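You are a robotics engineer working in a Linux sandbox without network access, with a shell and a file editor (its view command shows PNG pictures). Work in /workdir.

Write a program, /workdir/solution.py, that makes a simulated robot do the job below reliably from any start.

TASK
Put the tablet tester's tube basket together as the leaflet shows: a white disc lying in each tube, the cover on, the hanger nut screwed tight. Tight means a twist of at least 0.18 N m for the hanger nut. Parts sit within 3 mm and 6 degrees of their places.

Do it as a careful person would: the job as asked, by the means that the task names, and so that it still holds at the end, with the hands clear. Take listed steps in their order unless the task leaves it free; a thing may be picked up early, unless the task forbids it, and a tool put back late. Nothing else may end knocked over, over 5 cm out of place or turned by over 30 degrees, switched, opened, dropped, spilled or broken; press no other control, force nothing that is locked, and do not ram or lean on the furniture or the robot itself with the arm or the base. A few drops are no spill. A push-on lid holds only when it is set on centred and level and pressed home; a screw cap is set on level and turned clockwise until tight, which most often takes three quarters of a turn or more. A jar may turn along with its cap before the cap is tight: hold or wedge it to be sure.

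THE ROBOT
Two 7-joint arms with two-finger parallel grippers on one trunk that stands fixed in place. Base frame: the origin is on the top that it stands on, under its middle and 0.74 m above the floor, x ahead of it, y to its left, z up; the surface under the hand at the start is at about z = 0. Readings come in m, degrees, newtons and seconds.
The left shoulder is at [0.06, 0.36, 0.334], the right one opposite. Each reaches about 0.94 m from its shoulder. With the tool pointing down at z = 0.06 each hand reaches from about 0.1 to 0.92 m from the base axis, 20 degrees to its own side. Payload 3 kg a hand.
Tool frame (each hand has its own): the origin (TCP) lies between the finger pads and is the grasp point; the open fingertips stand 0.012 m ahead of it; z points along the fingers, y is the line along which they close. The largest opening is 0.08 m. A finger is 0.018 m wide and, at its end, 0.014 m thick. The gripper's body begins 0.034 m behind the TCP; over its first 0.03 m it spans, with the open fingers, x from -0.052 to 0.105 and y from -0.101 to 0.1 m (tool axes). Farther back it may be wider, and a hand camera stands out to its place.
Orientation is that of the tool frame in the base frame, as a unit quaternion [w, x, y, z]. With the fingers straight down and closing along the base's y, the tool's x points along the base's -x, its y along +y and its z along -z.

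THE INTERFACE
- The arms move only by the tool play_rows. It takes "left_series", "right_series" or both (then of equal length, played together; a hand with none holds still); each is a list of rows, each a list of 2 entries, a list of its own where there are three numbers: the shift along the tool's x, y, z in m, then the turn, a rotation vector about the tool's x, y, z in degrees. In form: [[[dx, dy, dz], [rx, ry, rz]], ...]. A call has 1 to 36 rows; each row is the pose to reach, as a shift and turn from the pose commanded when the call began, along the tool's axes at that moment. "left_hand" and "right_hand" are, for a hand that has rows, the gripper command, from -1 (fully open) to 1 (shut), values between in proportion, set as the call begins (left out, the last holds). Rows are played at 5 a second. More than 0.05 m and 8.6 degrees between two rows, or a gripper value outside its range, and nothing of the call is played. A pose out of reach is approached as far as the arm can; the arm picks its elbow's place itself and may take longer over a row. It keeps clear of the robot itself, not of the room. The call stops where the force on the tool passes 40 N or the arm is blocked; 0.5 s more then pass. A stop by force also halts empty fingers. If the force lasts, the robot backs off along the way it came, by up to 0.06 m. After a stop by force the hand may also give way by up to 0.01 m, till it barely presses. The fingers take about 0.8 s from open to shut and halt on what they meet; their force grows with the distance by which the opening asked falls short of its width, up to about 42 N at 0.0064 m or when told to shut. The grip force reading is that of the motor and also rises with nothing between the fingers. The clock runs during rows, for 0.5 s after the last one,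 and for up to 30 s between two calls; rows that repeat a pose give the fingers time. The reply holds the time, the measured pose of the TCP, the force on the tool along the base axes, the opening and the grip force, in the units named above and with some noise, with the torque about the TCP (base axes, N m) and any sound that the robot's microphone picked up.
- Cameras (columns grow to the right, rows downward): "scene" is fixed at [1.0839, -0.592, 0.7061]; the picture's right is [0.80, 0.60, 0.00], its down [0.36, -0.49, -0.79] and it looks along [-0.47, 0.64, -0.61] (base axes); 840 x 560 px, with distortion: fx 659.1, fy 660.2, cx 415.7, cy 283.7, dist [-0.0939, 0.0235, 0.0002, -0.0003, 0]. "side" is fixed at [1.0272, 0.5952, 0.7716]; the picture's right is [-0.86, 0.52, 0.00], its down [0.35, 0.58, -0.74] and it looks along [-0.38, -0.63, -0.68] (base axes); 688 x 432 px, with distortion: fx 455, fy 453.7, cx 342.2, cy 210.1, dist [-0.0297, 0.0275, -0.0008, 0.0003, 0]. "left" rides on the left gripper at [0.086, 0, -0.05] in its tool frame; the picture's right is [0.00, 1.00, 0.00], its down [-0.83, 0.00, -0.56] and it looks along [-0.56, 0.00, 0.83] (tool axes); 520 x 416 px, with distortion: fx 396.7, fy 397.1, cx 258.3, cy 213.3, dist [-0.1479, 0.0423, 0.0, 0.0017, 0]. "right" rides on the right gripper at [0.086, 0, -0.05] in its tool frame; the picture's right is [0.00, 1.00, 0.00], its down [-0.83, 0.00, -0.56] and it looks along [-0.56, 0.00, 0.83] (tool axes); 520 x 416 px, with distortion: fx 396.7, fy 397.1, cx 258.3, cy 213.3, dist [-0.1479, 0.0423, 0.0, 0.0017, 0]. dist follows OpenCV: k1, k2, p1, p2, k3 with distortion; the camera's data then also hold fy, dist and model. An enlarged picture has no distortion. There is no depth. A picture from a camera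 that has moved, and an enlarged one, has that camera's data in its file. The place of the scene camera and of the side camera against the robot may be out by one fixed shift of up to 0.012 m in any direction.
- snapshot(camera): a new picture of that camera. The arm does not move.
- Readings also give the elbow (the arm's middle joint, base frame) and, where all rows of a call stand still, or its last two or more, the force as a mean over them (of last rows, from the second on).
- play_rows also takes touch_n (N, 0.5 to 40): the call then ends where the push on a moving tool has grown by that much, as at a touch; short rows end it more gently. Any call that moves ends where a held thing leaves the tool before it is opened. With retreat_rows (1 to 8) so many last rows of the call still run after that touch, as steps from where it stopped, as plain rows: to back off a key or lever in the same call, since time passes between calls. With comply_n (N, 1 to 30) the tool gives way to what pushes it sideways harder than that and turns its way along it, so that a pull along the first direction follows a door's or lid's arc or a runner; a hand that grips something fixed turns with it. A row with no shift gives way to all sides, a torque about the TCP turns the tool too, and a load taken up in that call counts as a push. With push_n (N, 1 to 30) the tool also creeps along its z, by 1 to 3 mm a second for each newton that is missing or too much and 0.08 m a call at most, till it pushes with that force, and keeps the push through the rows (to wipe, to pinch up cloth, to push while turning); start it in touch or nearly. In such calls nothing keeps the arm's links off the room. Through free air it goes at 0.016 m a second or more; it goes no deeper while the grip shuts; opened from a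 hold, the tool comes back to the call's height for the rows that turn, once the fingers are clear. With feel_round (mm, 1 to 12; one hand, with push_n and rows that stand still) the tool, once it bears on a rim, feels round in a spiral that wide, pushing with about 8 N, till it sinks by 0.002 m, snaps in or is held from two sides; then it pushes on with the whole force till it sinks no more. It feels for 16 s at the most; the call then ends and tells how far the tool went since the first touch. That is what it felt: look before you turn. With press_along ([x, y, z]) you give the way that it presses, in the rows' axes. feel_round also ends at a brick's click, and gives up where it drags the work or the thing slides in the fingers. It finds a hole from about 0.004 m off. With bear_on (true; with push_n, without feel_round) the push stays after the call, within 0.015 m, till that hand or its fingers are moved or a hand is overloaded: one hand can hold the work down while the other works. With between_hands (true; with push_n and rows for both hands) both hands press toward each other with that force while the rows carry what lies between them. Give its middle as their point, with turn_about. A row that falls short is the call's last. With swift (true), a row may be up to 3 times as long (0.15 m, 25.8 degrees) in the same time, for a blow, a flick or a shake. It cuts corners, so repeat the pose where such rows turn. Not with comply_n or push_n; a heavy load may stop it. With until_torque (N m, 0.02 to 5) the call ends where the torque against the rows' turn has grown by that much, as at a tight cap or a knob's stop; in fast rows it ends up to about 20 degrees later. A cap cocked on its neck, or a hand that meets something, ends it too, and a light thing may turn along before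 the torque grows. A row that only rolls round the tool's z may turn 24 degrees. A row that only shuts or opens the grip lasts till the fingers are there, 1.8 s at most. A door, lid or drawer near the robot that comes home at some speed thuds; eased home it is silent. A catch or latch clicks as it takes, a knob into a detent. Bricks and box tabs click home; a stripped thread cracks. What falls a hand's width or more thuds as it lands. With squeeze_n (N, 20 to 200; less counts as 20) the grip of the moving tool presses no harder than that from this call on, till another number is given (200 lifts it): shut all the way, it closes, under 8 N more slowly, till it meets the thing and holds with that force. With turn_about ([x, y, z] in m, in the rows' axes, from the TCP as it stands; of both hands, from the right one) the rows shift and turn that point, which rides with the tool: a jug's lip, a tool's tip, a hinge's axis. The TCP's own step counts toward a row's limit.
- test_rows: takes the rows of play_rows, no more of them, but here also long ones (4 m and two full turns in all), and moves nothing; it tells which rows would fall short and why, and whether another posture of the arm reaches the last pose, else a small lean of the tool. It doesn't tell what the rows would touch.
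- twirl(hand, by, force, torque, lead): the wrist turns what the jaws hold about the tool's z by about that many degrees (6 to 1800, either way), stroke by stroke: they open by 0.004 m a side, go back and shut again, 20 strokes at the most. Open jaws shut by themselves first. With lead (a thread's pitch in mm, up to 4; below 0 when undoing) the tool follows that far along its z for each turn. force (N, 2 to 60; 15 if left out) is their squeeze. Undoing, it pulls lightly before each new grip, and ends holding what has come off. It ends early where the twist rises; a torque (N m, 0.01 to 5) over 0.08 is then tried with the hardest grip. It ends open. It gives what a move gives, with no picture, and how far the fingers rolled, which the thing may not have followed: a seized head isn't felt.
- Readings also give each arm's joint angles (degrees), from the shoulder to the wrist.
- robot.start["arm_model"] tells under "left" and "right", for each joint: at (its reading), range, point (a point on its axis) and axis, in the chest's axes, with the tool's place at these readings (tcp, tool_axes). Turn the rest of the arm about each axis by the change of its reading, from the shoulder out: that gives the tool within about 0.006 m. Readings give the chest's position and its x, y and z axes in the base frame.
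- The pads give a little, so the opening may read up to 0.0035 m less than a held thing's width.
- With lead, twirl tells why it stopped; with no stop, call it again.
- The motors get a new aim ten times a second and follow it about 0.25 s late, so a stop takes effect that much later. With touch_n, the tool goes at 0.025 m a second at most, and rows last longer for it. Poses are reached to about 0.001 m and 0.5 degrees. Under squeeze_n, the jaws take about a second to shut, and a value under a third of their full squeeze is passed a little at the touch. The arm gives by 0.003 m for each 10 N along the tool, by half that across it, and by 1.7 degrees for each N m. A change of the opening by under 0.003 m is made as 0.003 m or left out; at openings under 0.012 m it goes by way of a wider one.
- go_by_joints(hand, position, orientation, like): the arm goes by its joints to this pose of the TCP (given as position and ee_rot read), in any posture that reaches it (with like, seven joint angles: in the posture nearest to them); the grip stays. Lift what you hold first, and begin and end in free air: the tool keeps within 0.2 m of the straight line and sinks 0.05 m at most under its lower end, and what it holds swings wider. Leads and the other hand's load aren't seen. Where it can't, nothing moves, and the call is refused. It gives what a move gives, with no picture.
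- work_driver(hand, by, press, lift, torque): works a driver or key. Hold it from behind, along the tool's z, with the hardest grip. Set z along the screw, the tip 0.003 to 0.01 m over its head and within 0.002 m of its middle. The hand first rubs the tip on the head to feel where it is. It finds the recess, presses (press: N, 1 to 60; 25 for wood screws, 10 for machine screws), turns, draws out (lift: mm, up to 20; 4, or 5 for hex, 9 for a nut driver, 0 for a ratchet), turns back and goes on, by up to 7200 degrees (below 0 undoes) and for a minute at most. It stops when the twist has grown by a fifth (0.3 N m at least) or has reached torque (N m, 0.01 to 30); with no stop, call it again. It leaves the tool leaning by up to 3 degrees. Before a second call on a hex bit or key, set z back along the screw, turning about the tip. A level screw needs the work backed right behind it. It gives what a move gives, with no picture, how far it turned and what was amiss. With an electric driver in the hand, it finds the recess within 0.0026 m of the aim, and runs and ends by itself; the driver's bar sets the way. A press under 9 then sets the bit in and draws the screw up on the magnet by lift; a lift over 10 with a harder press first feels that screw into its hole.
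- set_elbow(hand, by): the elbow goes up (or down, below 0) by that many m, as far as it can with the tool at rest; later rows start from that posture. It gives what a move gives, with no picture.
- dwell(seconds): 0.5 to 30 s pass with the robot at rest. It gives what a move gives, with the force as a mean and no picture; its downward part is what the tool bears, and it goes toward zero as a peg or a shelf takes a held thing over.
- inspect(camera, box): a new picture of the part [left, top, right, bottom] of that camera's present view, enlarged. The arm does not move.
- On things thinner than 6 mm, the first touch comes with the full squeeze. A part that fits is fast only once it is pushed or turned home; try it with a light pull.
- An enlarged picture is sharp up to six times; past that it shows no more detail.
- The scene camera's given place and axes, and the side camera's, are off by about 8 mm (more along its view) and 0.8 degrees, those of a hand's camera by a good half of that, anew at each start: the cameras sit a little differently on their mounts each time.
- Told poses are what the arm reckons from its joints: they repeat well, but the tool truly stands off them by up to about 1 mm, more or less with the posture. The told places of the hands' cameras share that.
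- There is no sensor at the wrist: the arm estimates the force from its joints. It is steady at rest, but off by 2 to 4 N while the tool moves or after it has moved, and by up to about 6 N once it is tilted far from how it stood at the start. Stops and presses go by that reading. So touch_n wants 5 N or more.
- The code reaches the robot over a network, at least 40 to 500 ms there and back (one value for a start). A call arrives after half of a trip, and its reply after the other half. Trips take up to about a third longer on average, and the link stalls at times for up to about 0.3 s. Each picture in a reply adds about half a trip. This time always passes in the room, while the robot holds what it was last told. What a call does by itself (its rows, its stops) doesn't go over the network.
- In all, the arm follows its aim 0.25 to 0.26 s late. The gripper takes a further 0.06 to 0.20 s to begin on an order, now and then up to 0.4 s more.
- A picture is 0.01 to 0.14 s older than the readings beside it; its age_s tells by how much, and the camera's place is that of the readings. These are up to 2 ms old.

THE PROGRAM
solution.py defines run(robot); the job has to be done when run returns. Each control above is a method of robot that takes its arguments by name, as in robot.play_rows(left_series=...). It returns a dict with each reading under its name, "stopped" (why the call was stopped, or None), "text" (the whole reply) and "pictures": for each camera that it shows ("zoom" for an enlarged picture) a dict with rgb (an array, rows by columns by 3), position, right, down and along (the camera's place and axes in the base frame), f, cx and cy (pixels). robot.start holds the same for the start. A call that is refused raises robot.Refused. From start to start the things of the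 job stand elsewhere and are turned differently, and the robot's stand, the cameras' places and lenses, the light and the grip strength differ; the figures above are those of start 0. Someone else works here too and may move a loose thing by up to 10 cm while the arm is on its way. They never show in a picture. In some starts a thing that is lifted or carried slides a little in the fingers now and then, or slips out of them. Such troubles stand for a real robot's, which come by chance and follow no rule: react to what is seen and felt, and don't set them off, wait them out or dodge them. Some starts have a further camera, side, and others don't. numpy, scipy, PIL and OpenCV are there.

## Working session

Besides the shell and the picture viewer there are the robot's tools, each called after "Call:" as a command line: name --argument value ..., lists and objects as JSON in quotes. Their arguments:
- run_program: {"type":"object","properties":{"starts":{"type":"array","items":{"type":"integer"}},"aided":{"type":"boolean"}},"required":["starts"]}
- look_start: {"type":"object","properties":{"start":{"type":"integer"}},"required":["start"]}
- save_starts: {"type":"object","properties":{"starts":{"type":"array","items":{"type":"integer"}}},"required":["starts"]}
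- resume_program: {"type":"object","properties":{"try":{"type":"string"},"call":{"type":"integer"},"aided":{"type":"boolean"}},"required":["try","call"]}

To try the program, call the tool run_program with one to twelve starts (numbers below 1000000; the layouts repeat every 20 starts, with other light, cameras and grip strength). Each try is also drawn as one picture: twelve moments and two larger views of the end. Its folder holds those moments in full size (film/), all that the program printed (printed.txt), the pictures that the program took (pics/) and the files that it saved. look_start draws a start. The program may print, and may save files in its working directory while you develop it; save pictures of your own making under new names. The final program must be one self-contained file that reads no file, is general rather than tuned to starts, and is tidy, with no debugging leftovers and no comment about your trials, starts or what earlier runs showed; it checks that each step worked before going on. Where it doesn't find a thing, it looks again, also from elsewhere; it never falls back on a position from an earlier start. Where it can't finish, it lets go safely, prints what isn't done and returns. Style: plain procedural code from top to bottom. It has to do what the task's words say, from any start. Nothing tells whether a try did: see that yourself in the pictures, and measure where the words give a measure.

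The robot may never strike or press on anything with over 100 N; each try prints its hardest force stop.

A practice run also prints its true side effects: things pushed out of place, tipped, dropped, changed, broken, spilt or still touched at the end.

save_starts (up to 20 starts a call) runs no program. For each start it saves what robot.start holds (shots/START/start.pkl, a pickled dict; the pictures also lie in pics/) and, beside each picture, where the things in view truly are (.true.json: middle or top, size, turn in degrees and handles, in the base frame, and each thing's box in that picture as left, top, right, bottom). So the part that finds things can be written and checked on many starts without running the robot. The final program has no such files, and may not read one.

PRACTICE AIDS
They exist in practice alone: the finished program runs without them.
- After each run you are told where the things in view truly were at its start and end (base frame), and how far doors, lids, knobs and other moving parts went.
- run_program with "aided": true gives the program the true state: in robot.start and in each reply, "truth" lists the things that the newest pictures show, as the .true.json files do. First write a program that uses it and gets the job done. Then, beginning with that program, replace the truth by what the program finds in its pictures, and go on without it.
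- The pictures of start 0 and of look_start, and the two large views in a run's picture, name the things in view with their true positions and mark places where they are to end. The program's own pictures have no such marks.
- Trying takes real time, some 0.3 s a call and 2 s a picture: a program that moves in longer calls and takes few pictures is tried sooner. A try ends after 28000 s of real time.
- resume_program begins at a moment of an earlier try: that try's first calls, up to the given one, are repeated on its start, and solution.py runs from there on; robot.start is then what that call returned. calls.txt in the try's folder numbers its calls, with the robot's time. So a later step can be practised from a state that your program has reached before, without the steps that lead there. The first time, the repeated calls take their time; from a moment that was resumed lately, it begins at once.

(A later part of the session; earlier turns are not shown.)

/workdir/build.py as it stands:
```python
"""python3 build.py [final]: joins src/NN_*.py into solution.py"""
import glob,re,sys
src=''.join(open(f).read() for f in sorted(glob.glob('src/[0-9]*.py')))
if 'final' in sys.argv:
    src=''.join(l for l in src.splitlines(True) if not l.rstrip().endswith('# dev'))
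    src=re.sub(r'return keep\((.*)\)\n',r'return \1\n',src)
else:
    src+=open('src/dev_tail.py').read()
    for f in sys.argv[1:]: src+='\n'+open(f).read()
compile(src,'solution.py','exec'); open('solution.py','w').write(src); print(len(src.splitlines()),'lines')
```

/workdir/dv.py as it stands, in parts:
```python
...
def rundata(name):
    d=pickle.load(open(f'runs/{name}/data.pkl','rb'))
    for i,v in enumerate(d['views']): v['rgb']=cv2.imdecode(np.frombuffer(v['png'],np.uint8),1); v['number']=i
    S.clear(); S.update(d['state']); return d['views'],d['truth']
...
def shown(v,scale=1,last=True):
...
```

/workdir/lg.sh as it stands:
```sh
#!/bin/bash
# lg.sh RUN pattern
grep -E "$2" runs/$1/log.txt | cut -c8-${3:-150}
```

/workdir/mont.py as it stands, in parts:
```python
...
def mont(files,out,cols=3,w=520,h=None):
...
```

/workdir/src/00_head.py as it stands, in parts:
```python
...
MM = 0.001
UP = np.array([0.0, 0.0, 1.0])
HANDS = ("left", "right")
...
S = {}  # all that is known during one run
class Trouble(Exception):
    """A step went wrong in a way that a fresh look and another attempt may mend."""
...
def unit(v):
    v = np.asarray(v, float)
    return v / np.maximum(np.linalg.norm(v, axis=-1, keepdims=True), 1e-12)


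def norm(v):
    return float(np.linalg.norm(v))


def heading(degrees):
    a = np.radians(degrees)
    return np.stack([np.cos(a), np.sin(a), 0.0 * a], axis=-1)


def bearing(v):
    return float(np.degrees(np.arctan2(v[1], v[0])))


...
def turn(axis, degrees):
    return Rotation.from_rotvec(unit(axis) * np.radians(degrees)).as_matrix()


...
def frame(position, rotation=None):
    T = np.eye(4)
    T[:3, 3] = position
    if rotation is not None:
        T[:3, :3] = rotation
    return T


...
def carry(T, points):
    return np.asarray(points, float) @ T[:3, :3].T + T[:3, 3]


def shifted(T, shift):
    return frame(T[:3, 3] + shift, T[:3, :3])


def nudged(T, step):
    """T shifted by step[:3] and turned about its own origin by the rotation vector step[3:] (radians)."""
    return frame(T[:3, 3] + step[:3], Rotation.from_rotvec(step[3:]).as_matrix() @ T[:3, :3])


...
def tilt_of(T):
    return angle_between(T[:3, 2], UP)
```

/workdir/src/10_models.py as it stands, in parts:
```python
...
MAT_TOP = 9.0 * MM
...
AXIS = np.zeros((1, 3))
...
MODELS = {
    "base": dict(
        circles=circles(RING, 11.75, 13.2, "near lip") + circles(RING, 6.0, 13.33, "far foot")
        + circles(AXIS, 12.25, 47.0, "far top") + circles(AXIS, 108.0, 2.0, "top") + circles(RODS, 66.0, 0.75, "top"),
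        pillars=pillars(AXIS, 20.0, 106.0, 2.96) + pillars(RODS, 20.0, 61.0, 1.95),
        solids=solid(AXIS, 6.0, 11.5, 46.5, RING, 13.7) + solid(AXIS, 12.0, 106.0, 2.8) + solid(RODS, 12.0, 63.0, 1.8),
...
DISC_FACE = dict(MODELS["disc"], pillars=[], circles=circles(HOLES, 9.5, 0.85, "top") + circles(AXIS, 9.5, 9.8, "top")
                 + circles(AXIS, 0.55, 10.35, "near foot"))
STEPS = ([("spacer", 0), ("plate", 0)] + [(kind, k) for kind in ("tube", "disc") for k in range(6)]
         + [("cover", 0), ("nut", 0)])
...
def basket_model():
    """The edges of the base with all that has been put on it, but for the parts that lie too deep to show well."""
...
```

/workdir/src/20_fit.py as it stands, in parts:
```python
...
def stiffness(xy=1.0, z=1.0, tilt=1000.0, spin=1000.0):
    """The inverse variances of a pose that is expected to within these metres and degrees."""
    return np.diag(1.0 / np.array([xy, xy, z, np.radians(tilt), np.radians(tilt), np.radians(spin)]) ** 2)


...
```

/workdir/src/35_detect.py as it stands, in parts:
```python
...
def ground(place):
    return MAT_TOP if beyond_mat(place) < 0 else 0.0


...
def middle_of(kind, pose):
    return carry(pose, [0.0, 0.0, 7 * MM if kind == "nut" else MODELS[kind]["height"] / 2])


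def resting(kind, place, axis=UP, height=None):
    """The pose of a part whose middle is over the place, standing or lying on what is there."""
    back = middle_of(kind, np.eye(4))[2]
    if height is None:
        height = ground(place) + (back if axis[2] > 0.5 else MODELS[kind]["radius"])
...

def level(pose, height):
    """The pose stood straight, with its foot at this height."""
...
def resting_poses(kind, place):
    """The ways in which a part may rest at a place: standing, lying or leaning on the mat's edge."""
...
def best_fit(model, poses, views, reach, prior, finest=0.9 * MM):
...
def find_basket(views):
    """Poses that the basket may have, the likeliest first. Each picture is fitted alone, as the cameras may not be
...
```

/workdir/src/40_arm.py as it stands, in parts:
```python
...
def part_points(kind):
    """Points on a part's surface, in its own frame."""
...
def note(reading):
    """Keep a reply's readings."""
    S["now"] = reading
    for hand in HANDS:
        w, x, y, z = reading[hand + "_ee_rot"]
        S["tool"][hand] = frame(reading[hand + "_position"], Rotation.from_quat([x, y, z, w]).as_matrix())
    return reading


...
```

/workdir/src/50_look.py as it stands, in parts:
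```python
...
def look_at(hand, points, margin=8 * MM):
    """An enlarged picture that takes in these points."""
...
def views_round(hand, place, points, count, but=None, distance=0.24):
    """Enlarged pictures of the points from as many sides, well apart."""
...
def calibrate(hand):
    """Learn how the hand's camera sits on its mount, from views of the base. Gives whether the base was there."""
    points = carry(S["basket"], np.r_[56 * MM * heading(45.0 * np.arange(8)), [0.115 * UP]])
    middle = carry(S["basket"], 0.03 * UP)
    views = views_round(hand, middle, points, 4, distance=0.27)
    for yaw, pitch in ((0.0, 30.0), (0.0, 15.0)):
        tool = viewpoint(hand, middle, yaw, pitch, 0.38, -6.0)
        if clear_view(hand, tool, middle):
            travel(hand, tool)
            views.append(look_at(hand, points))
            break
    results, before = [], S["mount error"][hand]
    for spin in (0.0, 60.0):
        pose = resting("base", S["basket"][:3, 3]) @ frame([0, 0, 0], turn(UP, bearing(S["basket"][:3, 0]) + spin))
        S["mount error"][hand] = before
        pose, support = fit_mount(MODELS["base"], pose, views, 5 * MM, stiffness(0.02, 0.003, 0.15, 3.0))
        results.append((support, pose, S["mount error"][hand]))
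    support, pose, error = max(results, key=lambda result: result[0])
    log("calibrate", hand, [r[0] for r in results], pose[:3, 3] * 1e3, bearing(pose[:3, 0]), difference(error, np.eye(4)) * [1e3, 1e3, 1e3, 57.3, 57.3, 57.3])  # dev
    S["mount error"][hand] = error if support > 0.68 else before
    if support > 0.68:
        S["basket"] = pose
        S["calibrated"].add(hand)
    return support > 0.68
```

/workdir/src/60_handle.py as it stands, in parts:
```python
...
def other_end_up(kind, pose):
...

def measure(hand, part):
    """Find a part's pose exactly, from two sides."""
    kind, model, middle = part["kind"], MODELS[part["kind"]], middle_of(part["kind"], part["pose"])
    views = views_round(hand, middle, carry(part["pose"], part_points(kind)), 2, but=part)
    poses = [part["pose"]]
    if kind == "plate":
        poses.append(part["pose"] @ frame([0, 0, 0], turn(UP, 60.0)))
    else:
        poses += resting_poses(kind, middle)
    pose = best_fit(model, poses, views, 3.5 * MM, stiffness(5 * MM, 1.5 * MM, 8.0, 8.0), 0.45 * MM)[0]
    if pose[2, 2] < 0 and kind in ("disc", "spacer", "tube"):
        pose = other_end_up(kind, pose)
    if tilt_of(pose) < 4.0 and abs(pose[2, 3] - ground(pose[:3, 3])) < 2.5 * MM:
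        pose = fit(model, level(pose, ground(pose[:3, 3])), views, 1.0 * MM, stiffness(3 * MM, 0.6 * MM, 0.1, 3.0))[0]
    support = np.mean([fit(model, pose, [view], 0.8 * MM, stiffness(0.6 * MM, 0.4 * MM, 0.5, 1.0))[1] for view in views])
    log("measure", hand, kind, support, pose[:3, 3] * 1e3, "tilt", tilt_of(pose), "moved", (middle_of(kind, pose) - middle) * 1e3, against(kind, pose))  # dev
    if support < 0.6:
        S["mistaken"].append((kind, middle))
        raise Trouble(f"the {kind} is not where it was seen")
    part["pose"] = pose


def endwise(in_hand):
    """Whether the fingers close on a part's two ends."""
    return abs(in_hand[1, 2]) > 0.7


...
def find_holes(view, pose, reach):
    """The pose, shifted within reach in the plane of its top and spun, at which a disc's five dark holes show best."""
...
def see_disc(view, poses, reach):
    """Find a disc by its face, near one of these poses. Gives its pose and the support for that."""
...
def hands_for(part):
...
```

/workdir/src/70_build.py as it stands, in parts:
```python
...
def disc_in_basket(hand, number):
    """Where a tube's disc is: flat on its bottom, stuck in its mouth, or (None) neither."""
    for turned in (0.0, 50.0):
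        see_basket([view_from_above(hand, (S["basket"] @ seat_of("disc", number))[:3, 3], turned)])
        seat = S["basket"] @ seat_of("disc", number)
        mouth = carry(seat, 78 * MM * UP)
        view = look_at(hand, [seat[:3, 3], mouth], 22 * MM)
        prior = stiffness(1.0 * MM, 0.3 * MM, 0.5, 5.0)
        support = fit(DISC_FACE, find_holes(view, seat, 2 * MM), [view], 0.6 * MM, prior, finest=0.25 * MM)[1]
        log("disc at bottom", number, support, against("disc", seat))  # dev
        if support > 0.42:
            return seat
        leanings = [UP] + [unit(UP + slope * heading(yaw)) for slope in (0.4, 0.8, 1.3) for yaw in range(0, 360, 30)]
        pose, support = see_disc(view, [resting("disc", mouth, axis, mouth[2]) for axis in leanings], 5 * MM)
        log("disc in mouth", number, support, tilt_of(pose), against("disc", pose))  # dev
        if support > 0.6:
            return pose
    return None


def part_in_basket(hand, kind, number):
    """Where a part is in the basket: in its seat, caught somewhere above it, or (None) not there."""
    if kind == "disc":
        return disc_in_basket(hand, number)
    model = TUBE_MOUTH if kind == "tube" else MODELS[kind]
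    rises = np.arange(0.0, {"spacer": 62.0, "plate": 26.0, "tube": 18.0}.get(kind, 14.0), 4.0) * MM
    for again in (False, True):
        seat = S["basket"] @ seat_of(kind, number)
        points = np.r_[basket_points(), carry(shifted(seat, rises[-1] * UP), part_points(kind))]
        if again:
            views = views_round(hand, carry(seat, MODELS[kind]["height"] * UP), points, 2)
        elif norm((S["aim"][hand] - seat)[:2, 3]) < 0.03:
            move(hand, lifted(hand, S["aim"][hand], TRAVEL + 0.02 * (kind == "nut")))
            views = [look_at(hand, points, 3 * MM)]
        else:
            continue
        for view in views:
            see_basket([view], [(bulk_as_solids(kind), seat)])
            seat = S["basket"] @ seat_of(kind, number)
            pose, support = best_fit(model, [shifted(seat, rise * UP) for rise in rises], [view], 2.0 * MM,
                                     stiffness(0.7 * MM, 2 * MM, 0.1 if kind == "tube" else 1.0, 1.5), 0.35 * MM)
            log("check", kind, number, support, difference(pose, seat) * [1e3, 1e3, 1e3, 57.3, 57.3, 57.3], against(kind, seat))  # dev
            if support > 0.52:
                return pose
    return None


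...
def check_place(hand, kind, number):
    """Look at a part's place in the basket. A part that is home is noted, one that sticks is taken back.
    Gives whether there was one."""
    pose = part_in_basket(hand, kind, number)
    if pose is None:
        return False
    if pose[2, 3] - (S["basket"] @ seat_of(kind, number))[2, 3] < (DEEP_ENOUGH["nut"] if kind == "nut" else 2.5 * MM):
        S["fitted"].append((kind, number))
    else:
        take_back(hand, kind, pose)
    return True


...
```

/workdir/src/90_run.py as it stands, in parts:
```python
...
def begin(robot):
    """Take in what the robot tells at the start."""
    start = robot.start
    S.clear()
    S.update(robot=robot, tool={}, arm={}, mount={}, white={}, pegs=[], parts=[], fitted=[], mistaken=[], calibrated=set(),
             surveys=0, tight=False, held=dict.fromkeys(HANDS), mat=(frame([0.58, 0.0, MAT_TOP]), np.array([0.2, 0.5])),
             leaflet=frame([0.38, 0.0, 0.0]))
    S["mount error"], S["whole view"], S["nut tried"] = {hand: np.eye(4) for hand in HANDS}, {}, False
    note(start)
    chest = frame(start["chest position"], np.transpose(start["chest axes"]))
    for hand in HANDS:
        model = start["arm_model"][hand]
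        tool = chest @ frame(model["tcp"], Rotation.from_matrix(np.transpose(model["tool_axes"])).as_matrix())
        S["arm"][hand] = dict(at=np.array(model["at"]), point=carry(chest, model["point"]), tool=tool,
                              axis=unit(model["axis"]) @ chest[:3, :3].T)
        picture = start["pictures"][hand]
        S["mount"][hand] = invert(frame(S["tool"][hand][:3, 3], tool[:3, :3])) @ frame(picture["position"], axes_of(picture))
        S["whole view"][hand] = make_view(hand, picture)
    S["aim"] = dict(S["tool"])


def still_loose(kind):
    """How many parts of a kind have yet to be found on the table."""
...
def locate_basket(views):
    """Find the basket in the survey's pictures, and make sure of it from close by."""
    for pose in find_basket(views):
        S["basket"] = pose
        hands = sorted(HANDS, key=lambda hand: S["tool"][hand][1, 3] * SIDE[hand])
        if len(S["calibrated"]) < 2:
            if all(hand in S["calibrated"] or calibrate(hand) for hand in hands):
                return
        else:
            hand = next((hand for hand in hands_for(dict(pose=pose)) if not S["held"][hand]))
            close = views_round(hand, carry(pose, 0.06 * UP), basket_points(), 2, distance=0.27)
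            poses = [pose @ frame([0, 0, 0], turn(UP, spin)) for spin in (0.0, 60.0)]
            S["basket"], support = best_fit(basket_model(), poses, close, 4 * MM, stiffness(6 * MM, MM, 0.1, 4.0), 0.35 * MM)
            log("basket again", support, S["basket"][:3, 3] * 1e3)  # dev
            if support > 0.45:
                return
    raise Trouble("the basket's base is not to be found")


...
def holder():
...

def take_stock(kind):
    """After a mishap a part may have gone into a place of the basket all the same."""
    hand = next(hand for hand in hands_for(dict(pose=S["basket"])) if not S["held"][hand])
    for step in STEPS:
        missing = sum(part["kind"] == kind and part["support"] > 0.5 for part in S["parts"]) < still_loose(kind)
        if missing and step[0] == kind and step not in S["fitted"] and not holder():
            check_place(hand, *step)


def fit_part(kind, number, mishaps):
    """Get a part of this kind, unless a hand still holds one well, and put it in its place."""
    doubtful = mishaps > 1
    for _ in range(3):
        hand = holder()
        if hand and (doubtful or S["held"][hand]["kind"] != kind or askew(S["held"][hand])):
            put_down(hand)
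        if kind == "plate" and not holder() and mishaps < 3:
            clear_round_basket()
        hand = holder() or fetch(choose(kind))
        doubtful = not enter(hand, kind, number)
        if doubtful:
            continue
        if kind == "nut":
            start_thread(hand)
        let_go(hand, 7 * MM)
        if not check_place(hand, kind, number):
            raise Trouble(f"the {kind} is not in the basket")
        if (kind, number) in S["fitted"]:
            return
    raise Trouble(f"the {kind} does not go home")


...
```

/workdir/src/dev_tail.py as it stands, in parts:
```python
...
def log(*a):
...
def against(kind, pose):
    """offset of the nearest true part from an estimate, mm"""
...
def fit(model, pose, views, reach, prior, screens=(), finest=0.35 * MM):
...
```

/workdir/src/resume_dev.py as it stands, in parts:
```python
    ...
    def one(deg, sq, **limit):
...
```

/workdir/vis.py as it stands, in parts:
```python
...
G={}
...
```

View /workdir/v/a.png

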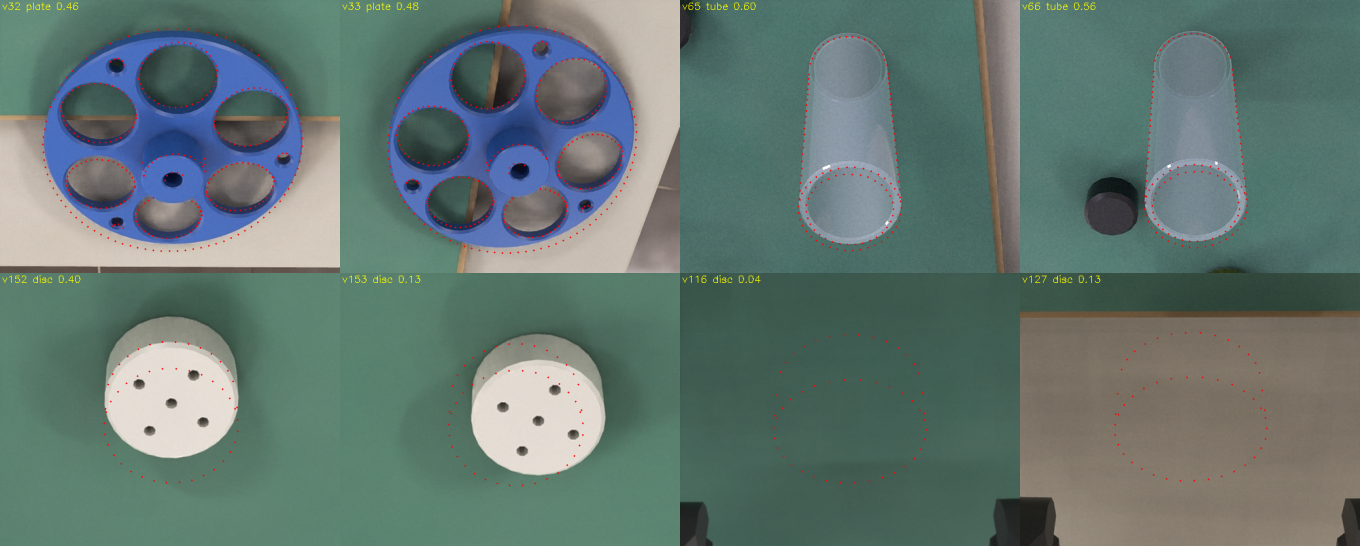

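```bash
cd /workdir && cat src/30_calib.py; for s in 40 41 42 43 44 46 47 48 49 50 51 52; do ./lg.sh 025_start$s calibrate 170 | cut -d' ' -f4- | sed "s/^/$s /"; done; ./lg.sh 025_start43 "measure" 150 | cut -d' ' -f4- | head -24
```

```text
def rough_shift(pose, view):
    """The level shift that lays the base's blue top, with its six grey pockets, best onto a picture."""
    circle = heading(30.0 * np.arange(12) + 30.0)
    blue = np.r_[43 * MM * circle[::2], 24 * MM * circle[::2], 12 * MM * circle] + 13 * MM * UP
    other = np.r_[RING + 9 * MM * UP, 55 * MM * circle + 6 * MM * UP]
    steps = np.arange(-30.0, 30.1, 1.5) * MM
    shifts = np.stack(np.meshgrid(steps, steps, [0.0]), axis=-1).reshape(-1, 1, 3)
    colours = cv2.GaussianBlur(colours_of(view), (0, 0), 6.0)
    bluish = (colours[..., 2] - colours[..., 1]) / (colours[..., 2] + 0.1)
    inside, around = (sample(bluish, project(view, carry(pose, spots) + shifts)[0]).mean(axis=1) for spots in (blue, other))
    return shifts[(inside - around).argmax(), 0]


def fit_mount(model, pose, views, reach, prior):
    """Find how the camera truly sits on its mount, from views of one part from several sides.
    Each view may be shifted a little on its own, as the told poses of the arm are not exact."""
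    hand, count = views[0]["hand"], len(views)
    start, shifts, support = pose, np.array([rough_shift(pose, view) for view in views]), 0.0
    for reach in [max(0.35 * MM, reach * 0.6 ** k) for k in (0, 0, 1, 2, 3, 4, 5, 6, 7)]:
        rows = []
        for k, view in enumerate(views):
            seen, told = shifted(pose, shifts[k]), view["told"][:3, :3]
            offset, change, weight, leeway = edge_rows(model, seen, view, reach)
            lever = change[:, 3:] + np.cross(seen[:3, 3] - camera_of(view)[:3, 3], change[:, :3])
            own = np.zeros((len(offset), 3 * count))
            own[:, 3 * k:3 * k + 3] = change[:, :3]
            rows.append((offset, np.c_[change, -change[:, :3] @ told, -lever @ told, own], weight, leeway))
        belief = np.diag(np.r_[np.diag(prior), np.diag(stiffness(5 * MM, 5 * MM, 0.6, 0.6)),
                               np.full(3 * count, (0.25 * MM) ** -2)])
        drift = np.r_[difference(pose, start), difference(S["mount error"][hand], np.eye(4)), shifts.ravel()]
        step, support = robust_step(*(np.concatenate(part) for part in zip(*rows)), belief, drift)
        pose, shifts = nudged(pose, step[:6]), shifts + step[12:].reshape(-1, 3)
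        S["mount error"][hand] = nudged(S["mount error"][hand], step[6:12])
    return pose, support
40 right [0.84 0.72] [566.36 -20.63 9.34] 91.02 [3.80 1.67 4.50 0.39 -0.75 0.09]
40 left [0.88 0.73] [566.87 -20.98 8.53] 91.16 [4.59 -3.18 -1.15 -0.19 0.08 -0.14]
41 left [0.86 0.70] [504.06 13.31 8.42] 38.22 [-1.25 -2.66 -6.34 -0.70 0.16 0.24]
41 right [0.85 0.71] [504.70 12.51 8.91] 38.30 [0.84 -5.42 -0.82 -0.06 -0.22 -0.13]
42 left [0.89 0.72] [601.00 90.00 8.88] 58.35 [0.36 0.21 8.20 -0.38 -0.12 -0.20]
42 right [0.89 0.72] [600.49 89.91 8.61] 58.50 [1.89 1.19 -7.97 -0.89 0.09 -0.18]
43 right [0.90 0.73] [672.93 -25.61 7.62] 40.86 [-2.43 0.32 6.20 0.15 0.26 -0.21]
43 left [0.87 0.70] [672.25 -25.60 7.31] 40.80 [-1.63 -1.94 1.51 -0.02 -0.14 0.27]
44 left [0.86 0.71] [575.86 27.82 9.90] 89.21 [-0.71 -1.04 -7.97 -0.06 0.08 0.15]
44 right [0.86 0.71] [575.84 27.91 8.04] 89.18 [-2.01 0.20 -8.40 0.37 0.13 -0.56]
46 left [0.88 0.74] [570.24 70.83 8.49] 90.55 [1.15 -3.38 -2.75 -0.06 -0.36 -0.33]
46 right [0.86 0.72] [569.72 71.06 8.59] 90.72 [-4.24 0.21 -1.06 -0.26 -0.42 0.75]
47 right [0.86 0.71] [565.59 31.18 8.16] 91.40 [-1.03 -2.64 -9.23 -0.05 -0.02 0.02]
47 left [0.83 0.70] [565.15 30.84 8.08] 91.38 [-0.99 -3.20 0.37 0.34 -0.01 0.76]
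48 right [0.86 0.73] [568.51 -29.55 8.90] 89.96 [-0.26 2.54 6.17 0.26 -0.13 0.18]
48 left [0.86 0.72] [567.72 -29.75 8.78] 89.86 [-3.24 1.48 -3.76 0.09 0.22 -0.08]
49 left [0.26 0.26] [723.76 56.01 0.86] 97.79 [-0.77 1.11 5.76 -0.18 -0.24 -0.03]
49 left [0.88 0.74] [554.10 -19.67 8.79] 87.96 [0.15 4.03 4.50 0.12 -0.39 -0.37]
49 right [0.86 0.72] [554.47 -19.64 8.82] 87.97 [3.10 4.22 -15.41 -0.40 -0.30 -0.38]
50 left [0.41 0.41] [674.06 105.82 6.37] 151.35 [-2.77 2.17 5.33 1.08 0.13 -0.30]
50 left [0.90 0.72] [665.53 -76.44 8.62] 77.46 [-2.39 -3.42 6.71 0.08 0.05 -0.03]
50 right [0.84 0.69] [664.87 -76.56 8.21] 77.35 [-2.56 1.18 -1.73 -0.46 0.25 0.07]
51 left [0.87 0.70] [594.23 33.90 8.56] 50.71 [-4.26 0.16 2.17 -0.56 -0.02 -0.19]
51 right [0.86 0.71] [594.88 35.51 8.37] 50.87 [1.71 -1.83 -3.26 -0.23 0.06 0.11]
52 left [0.86 0.71] [565.26 24.79 8.73] 89.94 [-2.88 -1.93 0.73 0.36 -0.04 0.10]
52 right [0.87 0.73] [564.87 25.20 8.19] 90.02 [2.85 1.50 8.20 0.16 0.14 0.09]
right spacer 0.86 [541.17 -81.26 8.57] tilt 0.01 moved [0.60 0.71 0.05] true-est [-0.16 0.26 0.43] true tilt 0
right nut 0.97 [563.69 -110.14 20.09] tilt 89.27 moved [2.93 3.04 -1.58] 
left disc 0.98 [721.36 74.86 8.28] tilt 0.00 moved [1.18 0.77 -0.42] true-est [-0.36 0.14 0.97] true tilt 0
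right nut 0.93 [585.21 -160.56 20.20] tilt 88.98 moved [-0.06 -0.33 -1.55] 
left plate 0.92 [640.32 109.36 7.36] tilt 0.02 moved [0.56 0.50 -0.87] true-est [-0.32 0.64 1.64] true tilt 0
right tube 0.95 [607.54 -268.28 7.32] tilt 0.07 moved [0.34 0.45 -0.29] true-est [-0.49 0.28 1.93] true tilt 0
right tube 0.58 [491.70 -165.86 9.38] tilt 0.01 moved [1.07 1.11 1.22] true-est [-0.70 -0.15 -0.13] true tilt 0
left tube 0.73 [471.40 67.97 8.79] tilt 0.02 moved [1.14 0.75 0.26] true-est [-0.40 0.04 0.46] true tilt 0
right tube 0.66 [681.18 -286.46 8.80] tilt 0.01 moved [0.36 0.43 0.53] true-est [-0.18 0.46 0.45] true tilt 0
right tube 0.62 [705.40 -169.39 8.90] tilt 0.01 moved [0.50 0.59 0.82] true-est [-0.40 0.39 0.35] true tilt 0
right tube 0.76 [646.22 -402.10 8.64] tilt 0.01 moved [0.45 0.72 -0.19] true-est [-0.22 0.09 0.61] true tilt 0
right tube 0.95 [491.51 -166.36 7.33] tilt 0.09 moved [0.86 0.74 -0.43] true-est [-0.46 0.33 1.92] true tilt 0
left disc 0.99 [561.15 205.73 7.70] tilt 0.00 moved [0.48 0.84 -0.08] true-est [-0.15 0.27 1.55] true tilt 0
left disc 0.69 [703.10 195.43 8.74] tilt 0.00 moved [1.14 0.64 0.68] true-est [-1.10 0.57 0.51] true tilt 0
left disc 0.99 [504.12 139.92 7.79] tilt 0.00 moved [0.69 1.03 -0.76] true-est [-0.12 0.08 1.46] true tilt 0
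left disc 0.72 [489.45 249.81 8.50] tilt 0.00 moved [0.30 1.08 -0.18] true-est [0.55 0.19 0.75] true tilt 0
right disc 0.98 [425.95 -62.06 -1.13] tilt 0.00 moved [1.02 0.39 -0.90] true-est [0.05 0.06 1.38] true tilt 180
left disc 0.92 [442.74 199.37 5.23] tilt 43.32 moved [0.52 0.56 -0.57] true-est [-0.48 0.60 1.31] true tilt 44
left disc 0.26 [560.32 207.53 9.09] tilt 0.00 moved [0.20 0.43 0.09] true-est [-2.32 3.47 0.16] true tilt 0
left disc 0.99 [558.51 210.73 7.62] tilt 0.00 moved [0.91 0.43 -0.40] true-est [-0.51 0.27 1.63] true tilt 0
left cover 0.93 [583.40 349.84 7.74] tilt 0.01 moved [0.61 0.55 0.55] true-est [-0.40 0.16 1.01] true tilt 0
right nut 0.80 [591.12 -152.61 8.74] tilt 0.00 moved [0.66 0.09 -0.20] 
  reply play_rows stopped in row 27 (right hand): the torque grew by the amount asked; the commanded pose is now the measured one
right stopped in row 27 (right hand): the torque grew by the amount asked; the commanded pose is now the measured one [-3.30 
```

```bash
cd /workdir && python3 - <<'EOF'
p='src/60_handle.py'; s=open(p).read()
a=s.index('def measure('); b=s.index('def endwise(')
s=s[:a]+'''def fit_loose(kind, poses, views):
    """The pose of a loose part that fits the views best, and its support in each view alone, averaged."""
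    model, prior = MODELS[kind], stiffness(5 * MM, 1.5 * MM, 8.0, 8.0)
    pose = best_fit(model, poses, views, 3.5 * MM, prior, 0.45 * MM)[0]
    pose = fit(model, pose, views, 1.5 * MM, prior)[0]
    if pose[2, 2] < 0 and kind in ("disc", "spacer", "tube"):
        pose = other_end_up(kind, pose)
    if tilt_of(pose) < 4.0 and abs(pose[2, 3] - ground(pose[:3, 3])) < 2.5 * MM:
        pose = fit(model, level(pose, pose[2, 3]), views, 1.0 * MM, stiffness(3 * MM, 0.6 * MM, 0.1, 3.0))[0]
    return pose, np.mean([fit(model, pose, [view], 0.8 * MM, stiffness(0.6 * MM, 0.4 * MM, 0.5, 1.0))[1] for view in views])


def measure(hand, part):
    """Find a part's pose exactly, from two sides."""
    kind, start, middle = part["kind"], part["pose"], middle_of(part["kind"], part["pose"])
    views = views_round(hand, middle, carry(start, part_points(kind)), 2, but=part)
    spins = (0.0, 60.0) if kind == "plate" else (0.0,)
    poses = [start @ frame([0, 0, 0], turn(UP, spin)) for spin in spins]
    pose, support = fit_loose(kind, poses + ([] if kind == "plate" else resting_poses(kind, middle)), views)
    if support < 0.8:
        around = heading(60.0 * np.arange(6))
        poses = [nudged(pose @ frame([0, 0, 0], turn(UP, spin)), np.r_[rise * MM * UP, np.radians(4.0) * way])
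                 for spin in spins for rise in (-2, 0, 2) for way in np.r_[AXIS, around]]
        for step in np.r_[5 * MM * around, 10 * MM * heading(30.0 * np.arange(12))]:
            poses += [shifted(start, step)] + (resting_poses(kind, middle + step) if kind == "disc" else [])
        pose, support = max((pose, support), fit_loose(kind, poses, views), key=lambda found: found[1])
    log("measure", hand, kind, support, pose[:3, 3] * 1e3, "tilt", tilt_of(pose), "moved", (middle_of(kind, pose) - middle) * 1e3, against(kind, pose))  # dev
    if support < 0.6:
        S["mistaken"].append((kind, middle))
        raise Trouble(f"the {kind} is not where it was seen")
    part["pose"] = pose


'''+s[b:]
open(p,'w').write(s)

p='src/40_arm.py'; s=open(p).read()
s=s.replace('''        S["tool"][hand] = frame(reading[hand + "_position"], Rotation.from_quat([x, y, z, w]).as_matrix())
''','''        S["tool"][hand] = frame(reading[hand + "_position"] + S["sag"][hand] * UP, Rotation.from_quat([x, y, z, w]).as_matrix())
''')
open(p,'w').write(s)
p='src/90_run.py'; s=open(p).read()
s=s.replace('''surveys=0, tight=False, held=dict.fromkeys(HANDS), mat''','''surveys=0, tight=False, held=dict.fromkeys(HANDS), sag=dict.fromkeys(HANDS, 0.0), mat''')
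open(p,'w').write(s)
p='src/50_look.py'; s=open(p).read()
s=s.replace('''        S["basket"] = pose
        S["calibrated"].add(hand)
''','''        S["sag"][hand] = float(np.clip(MAT_TOP - pose[2, 3], -2.5 * MM, 2.5 * MM))
        S["basket"], S["aim"][hand], S["tool"][hand] = (shifted(one, S["sag"][hand] * UP) for one in (pose, S["aim"][hand], S["tool"][hand]))
        S["calibrated"].add(hand)
''')
s=s.replace('''    """Learn how the hand's camera sits on its mount, from views of the base. Gives whether the base was there."""''','''    """Learn from views of the base how the hand's camera sits on its mount, and by how much the arm tells its height
    too low. Gives whether the base was there."""''')
open(p,'w').write(s)
EOF
cat > t7.py <<'EOF'
from dv import *
import re,time,glob
runs=sys.argv[1:]
for run in runs:
    V,T=rundata(run); L=open(f'runs/{run}/log.txt').read()
    for m in re.finditer(r'v(\d+) measure \w+ (\w+) ([\d.]+)',L):
        if float(m[3])>0.8: continue
        i=int(m[1]); k=m[2]; vs=[V[i-1],V[i]]
        st=[f for f in V[i]['fits']][0]['start']
        G['views_round']=lambda *a,**kw: vs
        T=[t for t in (V[i]['truth'] or []) if t['name'].endswith(k)]
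        def ag(kind,pose):
            if not T: return ''
            mm=carry(pose,[0,0,MODELS[kind]['height']/2]); t=min(T,key=lambda t:norm(mm-t['centre'])); return ((t['centre']-mm)*1e3).round(1),t['tilt']
        G['against']=ag; G['log']=lambda *a: print(run,i,m[3],'->',a[2],'%.2f'%a[3],'tilt %.1f'%a[6],a[8].round(1),a[9],end=' ')
        t=time.time()
        try: measure('left',dict(kind=k,pose=st))
        except Trouble: pass
        print('%.0fs'%(time.time()-t))
EOF
python3 t7.py $(ls runs | grep 025_)
python3 - <<'EOF'
from dv import *
ims=[]
for s,ids in ((42,(161,162)),(44,(176,177))):
    V,T=rundata('025_start%d'%s)
    for i in ids: ims.append(shown(V[i],last=False))
mont(ims,'v/a.png',2,520)
EOF
```

```text
025_start40 72 0.66 -> tube 0.66 tilt 89.1 [ 0.3 -0.3 -0.4] (array([-0.2, -0.3, -0. ]), 90) 2s
025_start41 80 0.73 -> tube 0.73 tilt 89.5 [ 0.   1.5 -0. ] (array([ 0.1, -0.2, -0. ]), 90) 2s
025_start41 91 0.71 -> tube 0.72 tilt 89.9 [0.5 1.6 1.1] (array([-0.4,  0.2,  0.3]), 90) 3s
025_start41 239 0.42 -> disc 0.53 tilt 86.0 [-2.7 -8.1 -0.1] (array([-148.9,  283.8,    0.4]), 0) 7s
025_start41 271 0.43 -> disc 0.49 tilt 84.2 [3.4 7.3 0.9] (array([-155. ,  287.6,   -0.3]), 0) 7s
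025_start42 33 0.47 -> plate 0.94 tilt 8.9 [ 0.4  0.7 -2.4] (array([-0.6,  0.1,  0.1]), 9) 7s
025_start42 90 0.68 -> tube 0.68 tilt 89.8 [ 0.6  0.3 -1.2] (array([-0.2, -0.1,  0. ]), 90) 2s
025_start43 66 0.58 -> tube 0.95 tilt 0.0 [ 1.   1.  -1.4] (array([-0.6, -0.1,  2.5]), 0) 0s
025_start43 82 0.73 -> tube 0.94 tilt 0.0 [ 1.   0.7 -1.1] (array([-0.3,  0.1,  1.8]), 0) 0s
025_start43 89 0.66 -> tube 0.92 tilt 0.1 [ 0.4  0.4 -1.2] (array([-0.2,  0.5,  2.2]), 0) 0s
025_start43 96 0.62 -> tube 0.89 tilt 0.1 [ 0.5  0.6 -1. ] (array([-0.4,  0.4,  2.2]), 0) 0s
025_start43 103 0.76 -> tube 0.92 tilt 0.0 [ 0.5  0.7 -1.9] (array([-0.2,  0.1,  2.3]), 0) 0s
025_start43 125 0.69 -> disc 0.98 tilt 0.0 [ 0.3  0.7 -1.2] (array([-0.3,  0.5,  2.3]), 0) 0s
025_start43 137 0.72 -> disc 0.98 tilt 0.0 [ 1.   1.2 -1.6] (array([-0.1,  0.1,  2.2]), 0) 0s
025_start43 153 0.26 -> disc 0.99 tilt 0.0 [-1.6  3.5 -1.8] (array([-0.5,  0.4,  2. ]), 0) 6s
025_start43 183 0.80 -> nut 0.93 tilt 0.0 [ 0.7  0.4 -1.6]  1s
025_start44 92 0.67 -> tube 0.68 tilt 89.9 [-0.7  1.3 -0.6] (array([ 0.3, -0.2,  1.2]), 90) 3s
025_start44 103 0.61 -> tube 0.69 tilt 89.3 [-1.1  1.1 -1.7] (array([0.1, 0.3, 0.8]), 90) 3s
025_start46 79 0.73 -> tube 0.72 tilt 89.8 [ 0.4 -0.5  0.3] (array([-0.1,  0.1,  0.1]), 90) 2s
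025_start48 80 0.77 -> tube 0.78 tilt 89.8 [-0.6  0.1 -0.8] (array([-0.3,  0.7, -0.3]), 90) 2s
025_start48 165 0.39 -> disc 0.47 tilt 82.2 [4.4 0.2 0. ] (array([-149.3,  285. ,    0.6]), 0) 7s
025_start48 195 0.37 -> disc 0.43 tilt 44.6 [  3.9   7.7 -10.1] (array([-123.6,  252.8,   10.8]), 0) 7s
025_start48 225 0.30 -> disc 0.42 tilt 84.2 [-4.3  8.2  0.2] (array([-141.9,  255.3,    0.3]), 0) 7s
025_start48 255 0.38 -> disc 0.45 tilt 44.8 [  4.3   0.3 -10.2] (array([-150.2,  306. ,   11.1]), 0) 8s
025_start48 313 0.39 -> disc 0.44 tilt 86.7 [ -0.8 -11.   -0.4] (array([-145.6,  236.7,    1. ]), 0) 8s
025_start49 132 0.77 -> disc 0.77 tilt 87.9 [1.1 0.7 0.1] (array([ 0.7, -0.9, -0.6]), 90) 8s
025_start50 309 0.35 -> disc 0.45 tilt 88.0 [ 8.5 -4.7 -0.3] (array([-88.6, 306.7,   6.2]), 43) 7s
```

View /workdir/v/a.png

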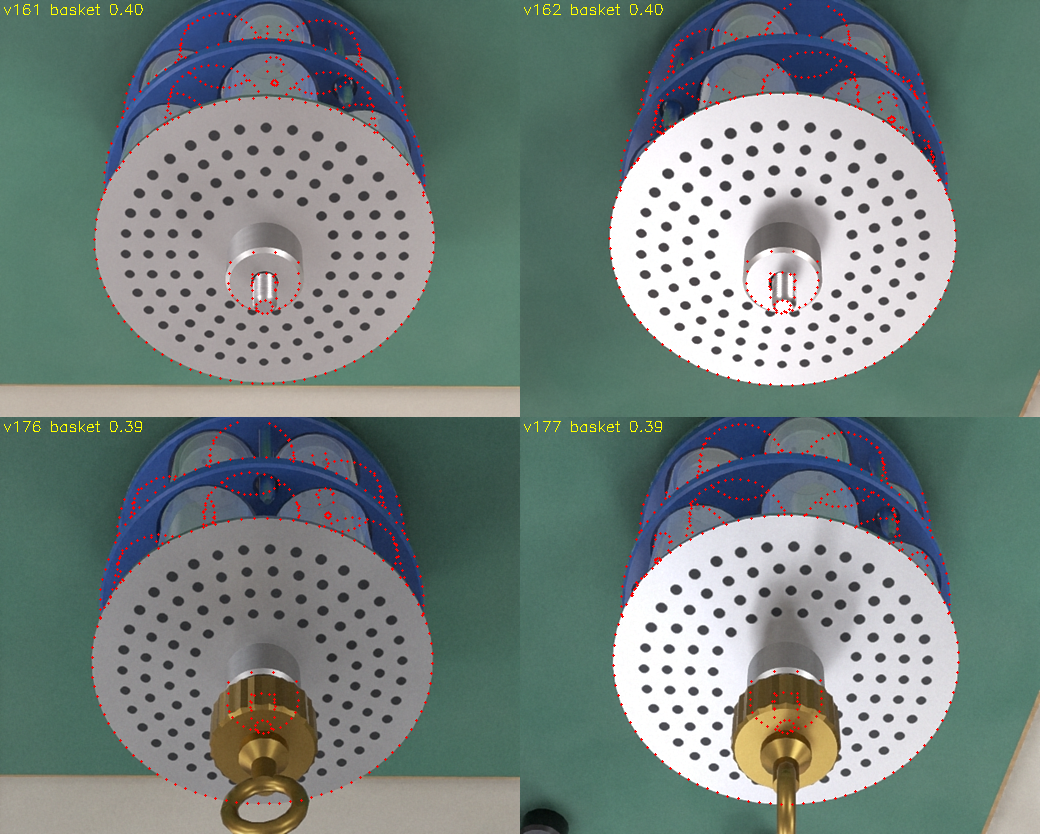

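```bash
cd /workdir && python3 - <<'EOF'
p='src/90_run.py'; s=open(p).read()
s=s.replace('''    for pose in find_basket(views):
        S["basket"] = pose
''','''    known = bearing(S.get("basket", np.eye(4))[:3, 0])
    for pose in find_basket(views):
        pose = S["basket"] = frame(pose[:3, 3], turn(UP, known)) if len(S["calibrated"]) == 2 else pose
''')
s=s.replace('''for spin in (0.0, 60.0)]
            S["basket"], support = best_fit(basket_model(), poses, close, 4 * MM, stiffness(6 * MM, MM, 0.1, 4.0), 0.35 * MM)
''','''for spin in range(-60, 60, 6)]
            poses += [shifted(pose, 7 * MM * way) for way in heading(60.0 * np.arange(6))]
            S["basket"], support = best_fit(basket_model(), poses, close, 4 * MM, stiffness(6 * MM, MM, 0.1, 4.0), 0.35 * MM)
''')
a=s.index('def take_stock('); b=s.index('def fit_part(')
s=s[:a]+'''def take_stock(kind):
    """After a mishap a part that isn't on the table may be in the basket: in a place, or stuck on the way to one."""
    hand = next(hand for hand in hands_for(dict(pose=S["basket"])) if not S["held"][hand])
    for step in sorted(STEPS, key=lambda step: step in S["fitted"]):
        missing = sum(part["kind"] == kind and part["support"] > 0.5 for part in S["parts"]) < still_loose(kind)
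        if missing and step[0] == kind and (step not in S["fitted"] or kind == "disc") and not holder():
            check_place(hand, *step)


'''+s[b:]
open(p,'w').write(s)
p='src/70_build.py'; s=open(p).read()
s=s.replace('''        S["fitted"].append((kind, number))
''','''        S["fitted"] = [step for step in STEPS if step in S["fitted"] or step == (kind, number)]
''')
a=s.index('        view = look_at(hand, [seat[:3, 3], mouth], 22 * MM)'); b=s.index('def part_in_basket(')
s=s[:a]+'''        view = look_at(hand, [seat[:3, 3], mouth], 26 * MM)
        on_top, backing = see_disc(view, [shifted(seat, MODELS["tube"]["height"] * UP)], 18 * MM)
        if backing > 0.6 and on_top[2, 3] > mouth[2] - 12 * MM:
            return on_top
        prior = stiffness(1.0 * MM, 0.3 * MM, 0.5, 5.0)
        support = fit(DISC_FACE, find_holes(view, seat, 2 * MM), [view], 0.6 * MM, prior, finest=0.25 * MM)[1]
        log("disc at bottom", number, support, "on top", backing, on_top[2, 3] * 1e3, against("disc", seat))  # dev
        if support > 0.42:
            return seat
        leanings = [unit(UP + slope * heading(yaw)) for slope in (0.4, 0.8, 1.3) for yaw in range(0, 360, 30)]
        pose, support = see_disc(view, [resting("disc", mouth, axis, mouth[2]) for axis in leanings], 5 * MM)
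        log("disc in mouth", number, support, tilt_of(pose), against("disc", pose))  # dev
        if support > 0.6:
            return pose
    return None


'''+s[b:]
open(p,'w').write(s)
p='src/60_handle.py'; s=open(p).read()
s=s.replace('''    if support < 0.6:
        S["mistaken"]''','''    if support < (0.52 if kind == "tube" else 0.6):
        S["mistaken"]''')
open(p,'w').write(s)
EOF
python3 build.py; cat > sm.sh <<'EOF'
#!/bin/bash
# sm.sh RUNNUMBER: troubles of each start of a batch
for d in runs/$1_start*; do echo "== $d $(tail -1 $d/printed.txt | cut -c1-80) t=$(tail -1 $d/log.txt | cut -c1-6) $(tail -1 $d/log.txt | grep -o 'cpu.*')"; grep -E "TROUBLE|Error" $d/log.txt | cut -c8-110 | head -${2:-8}; done
EOF
chmod +x sm.sh
```

```text
2181 lines
```

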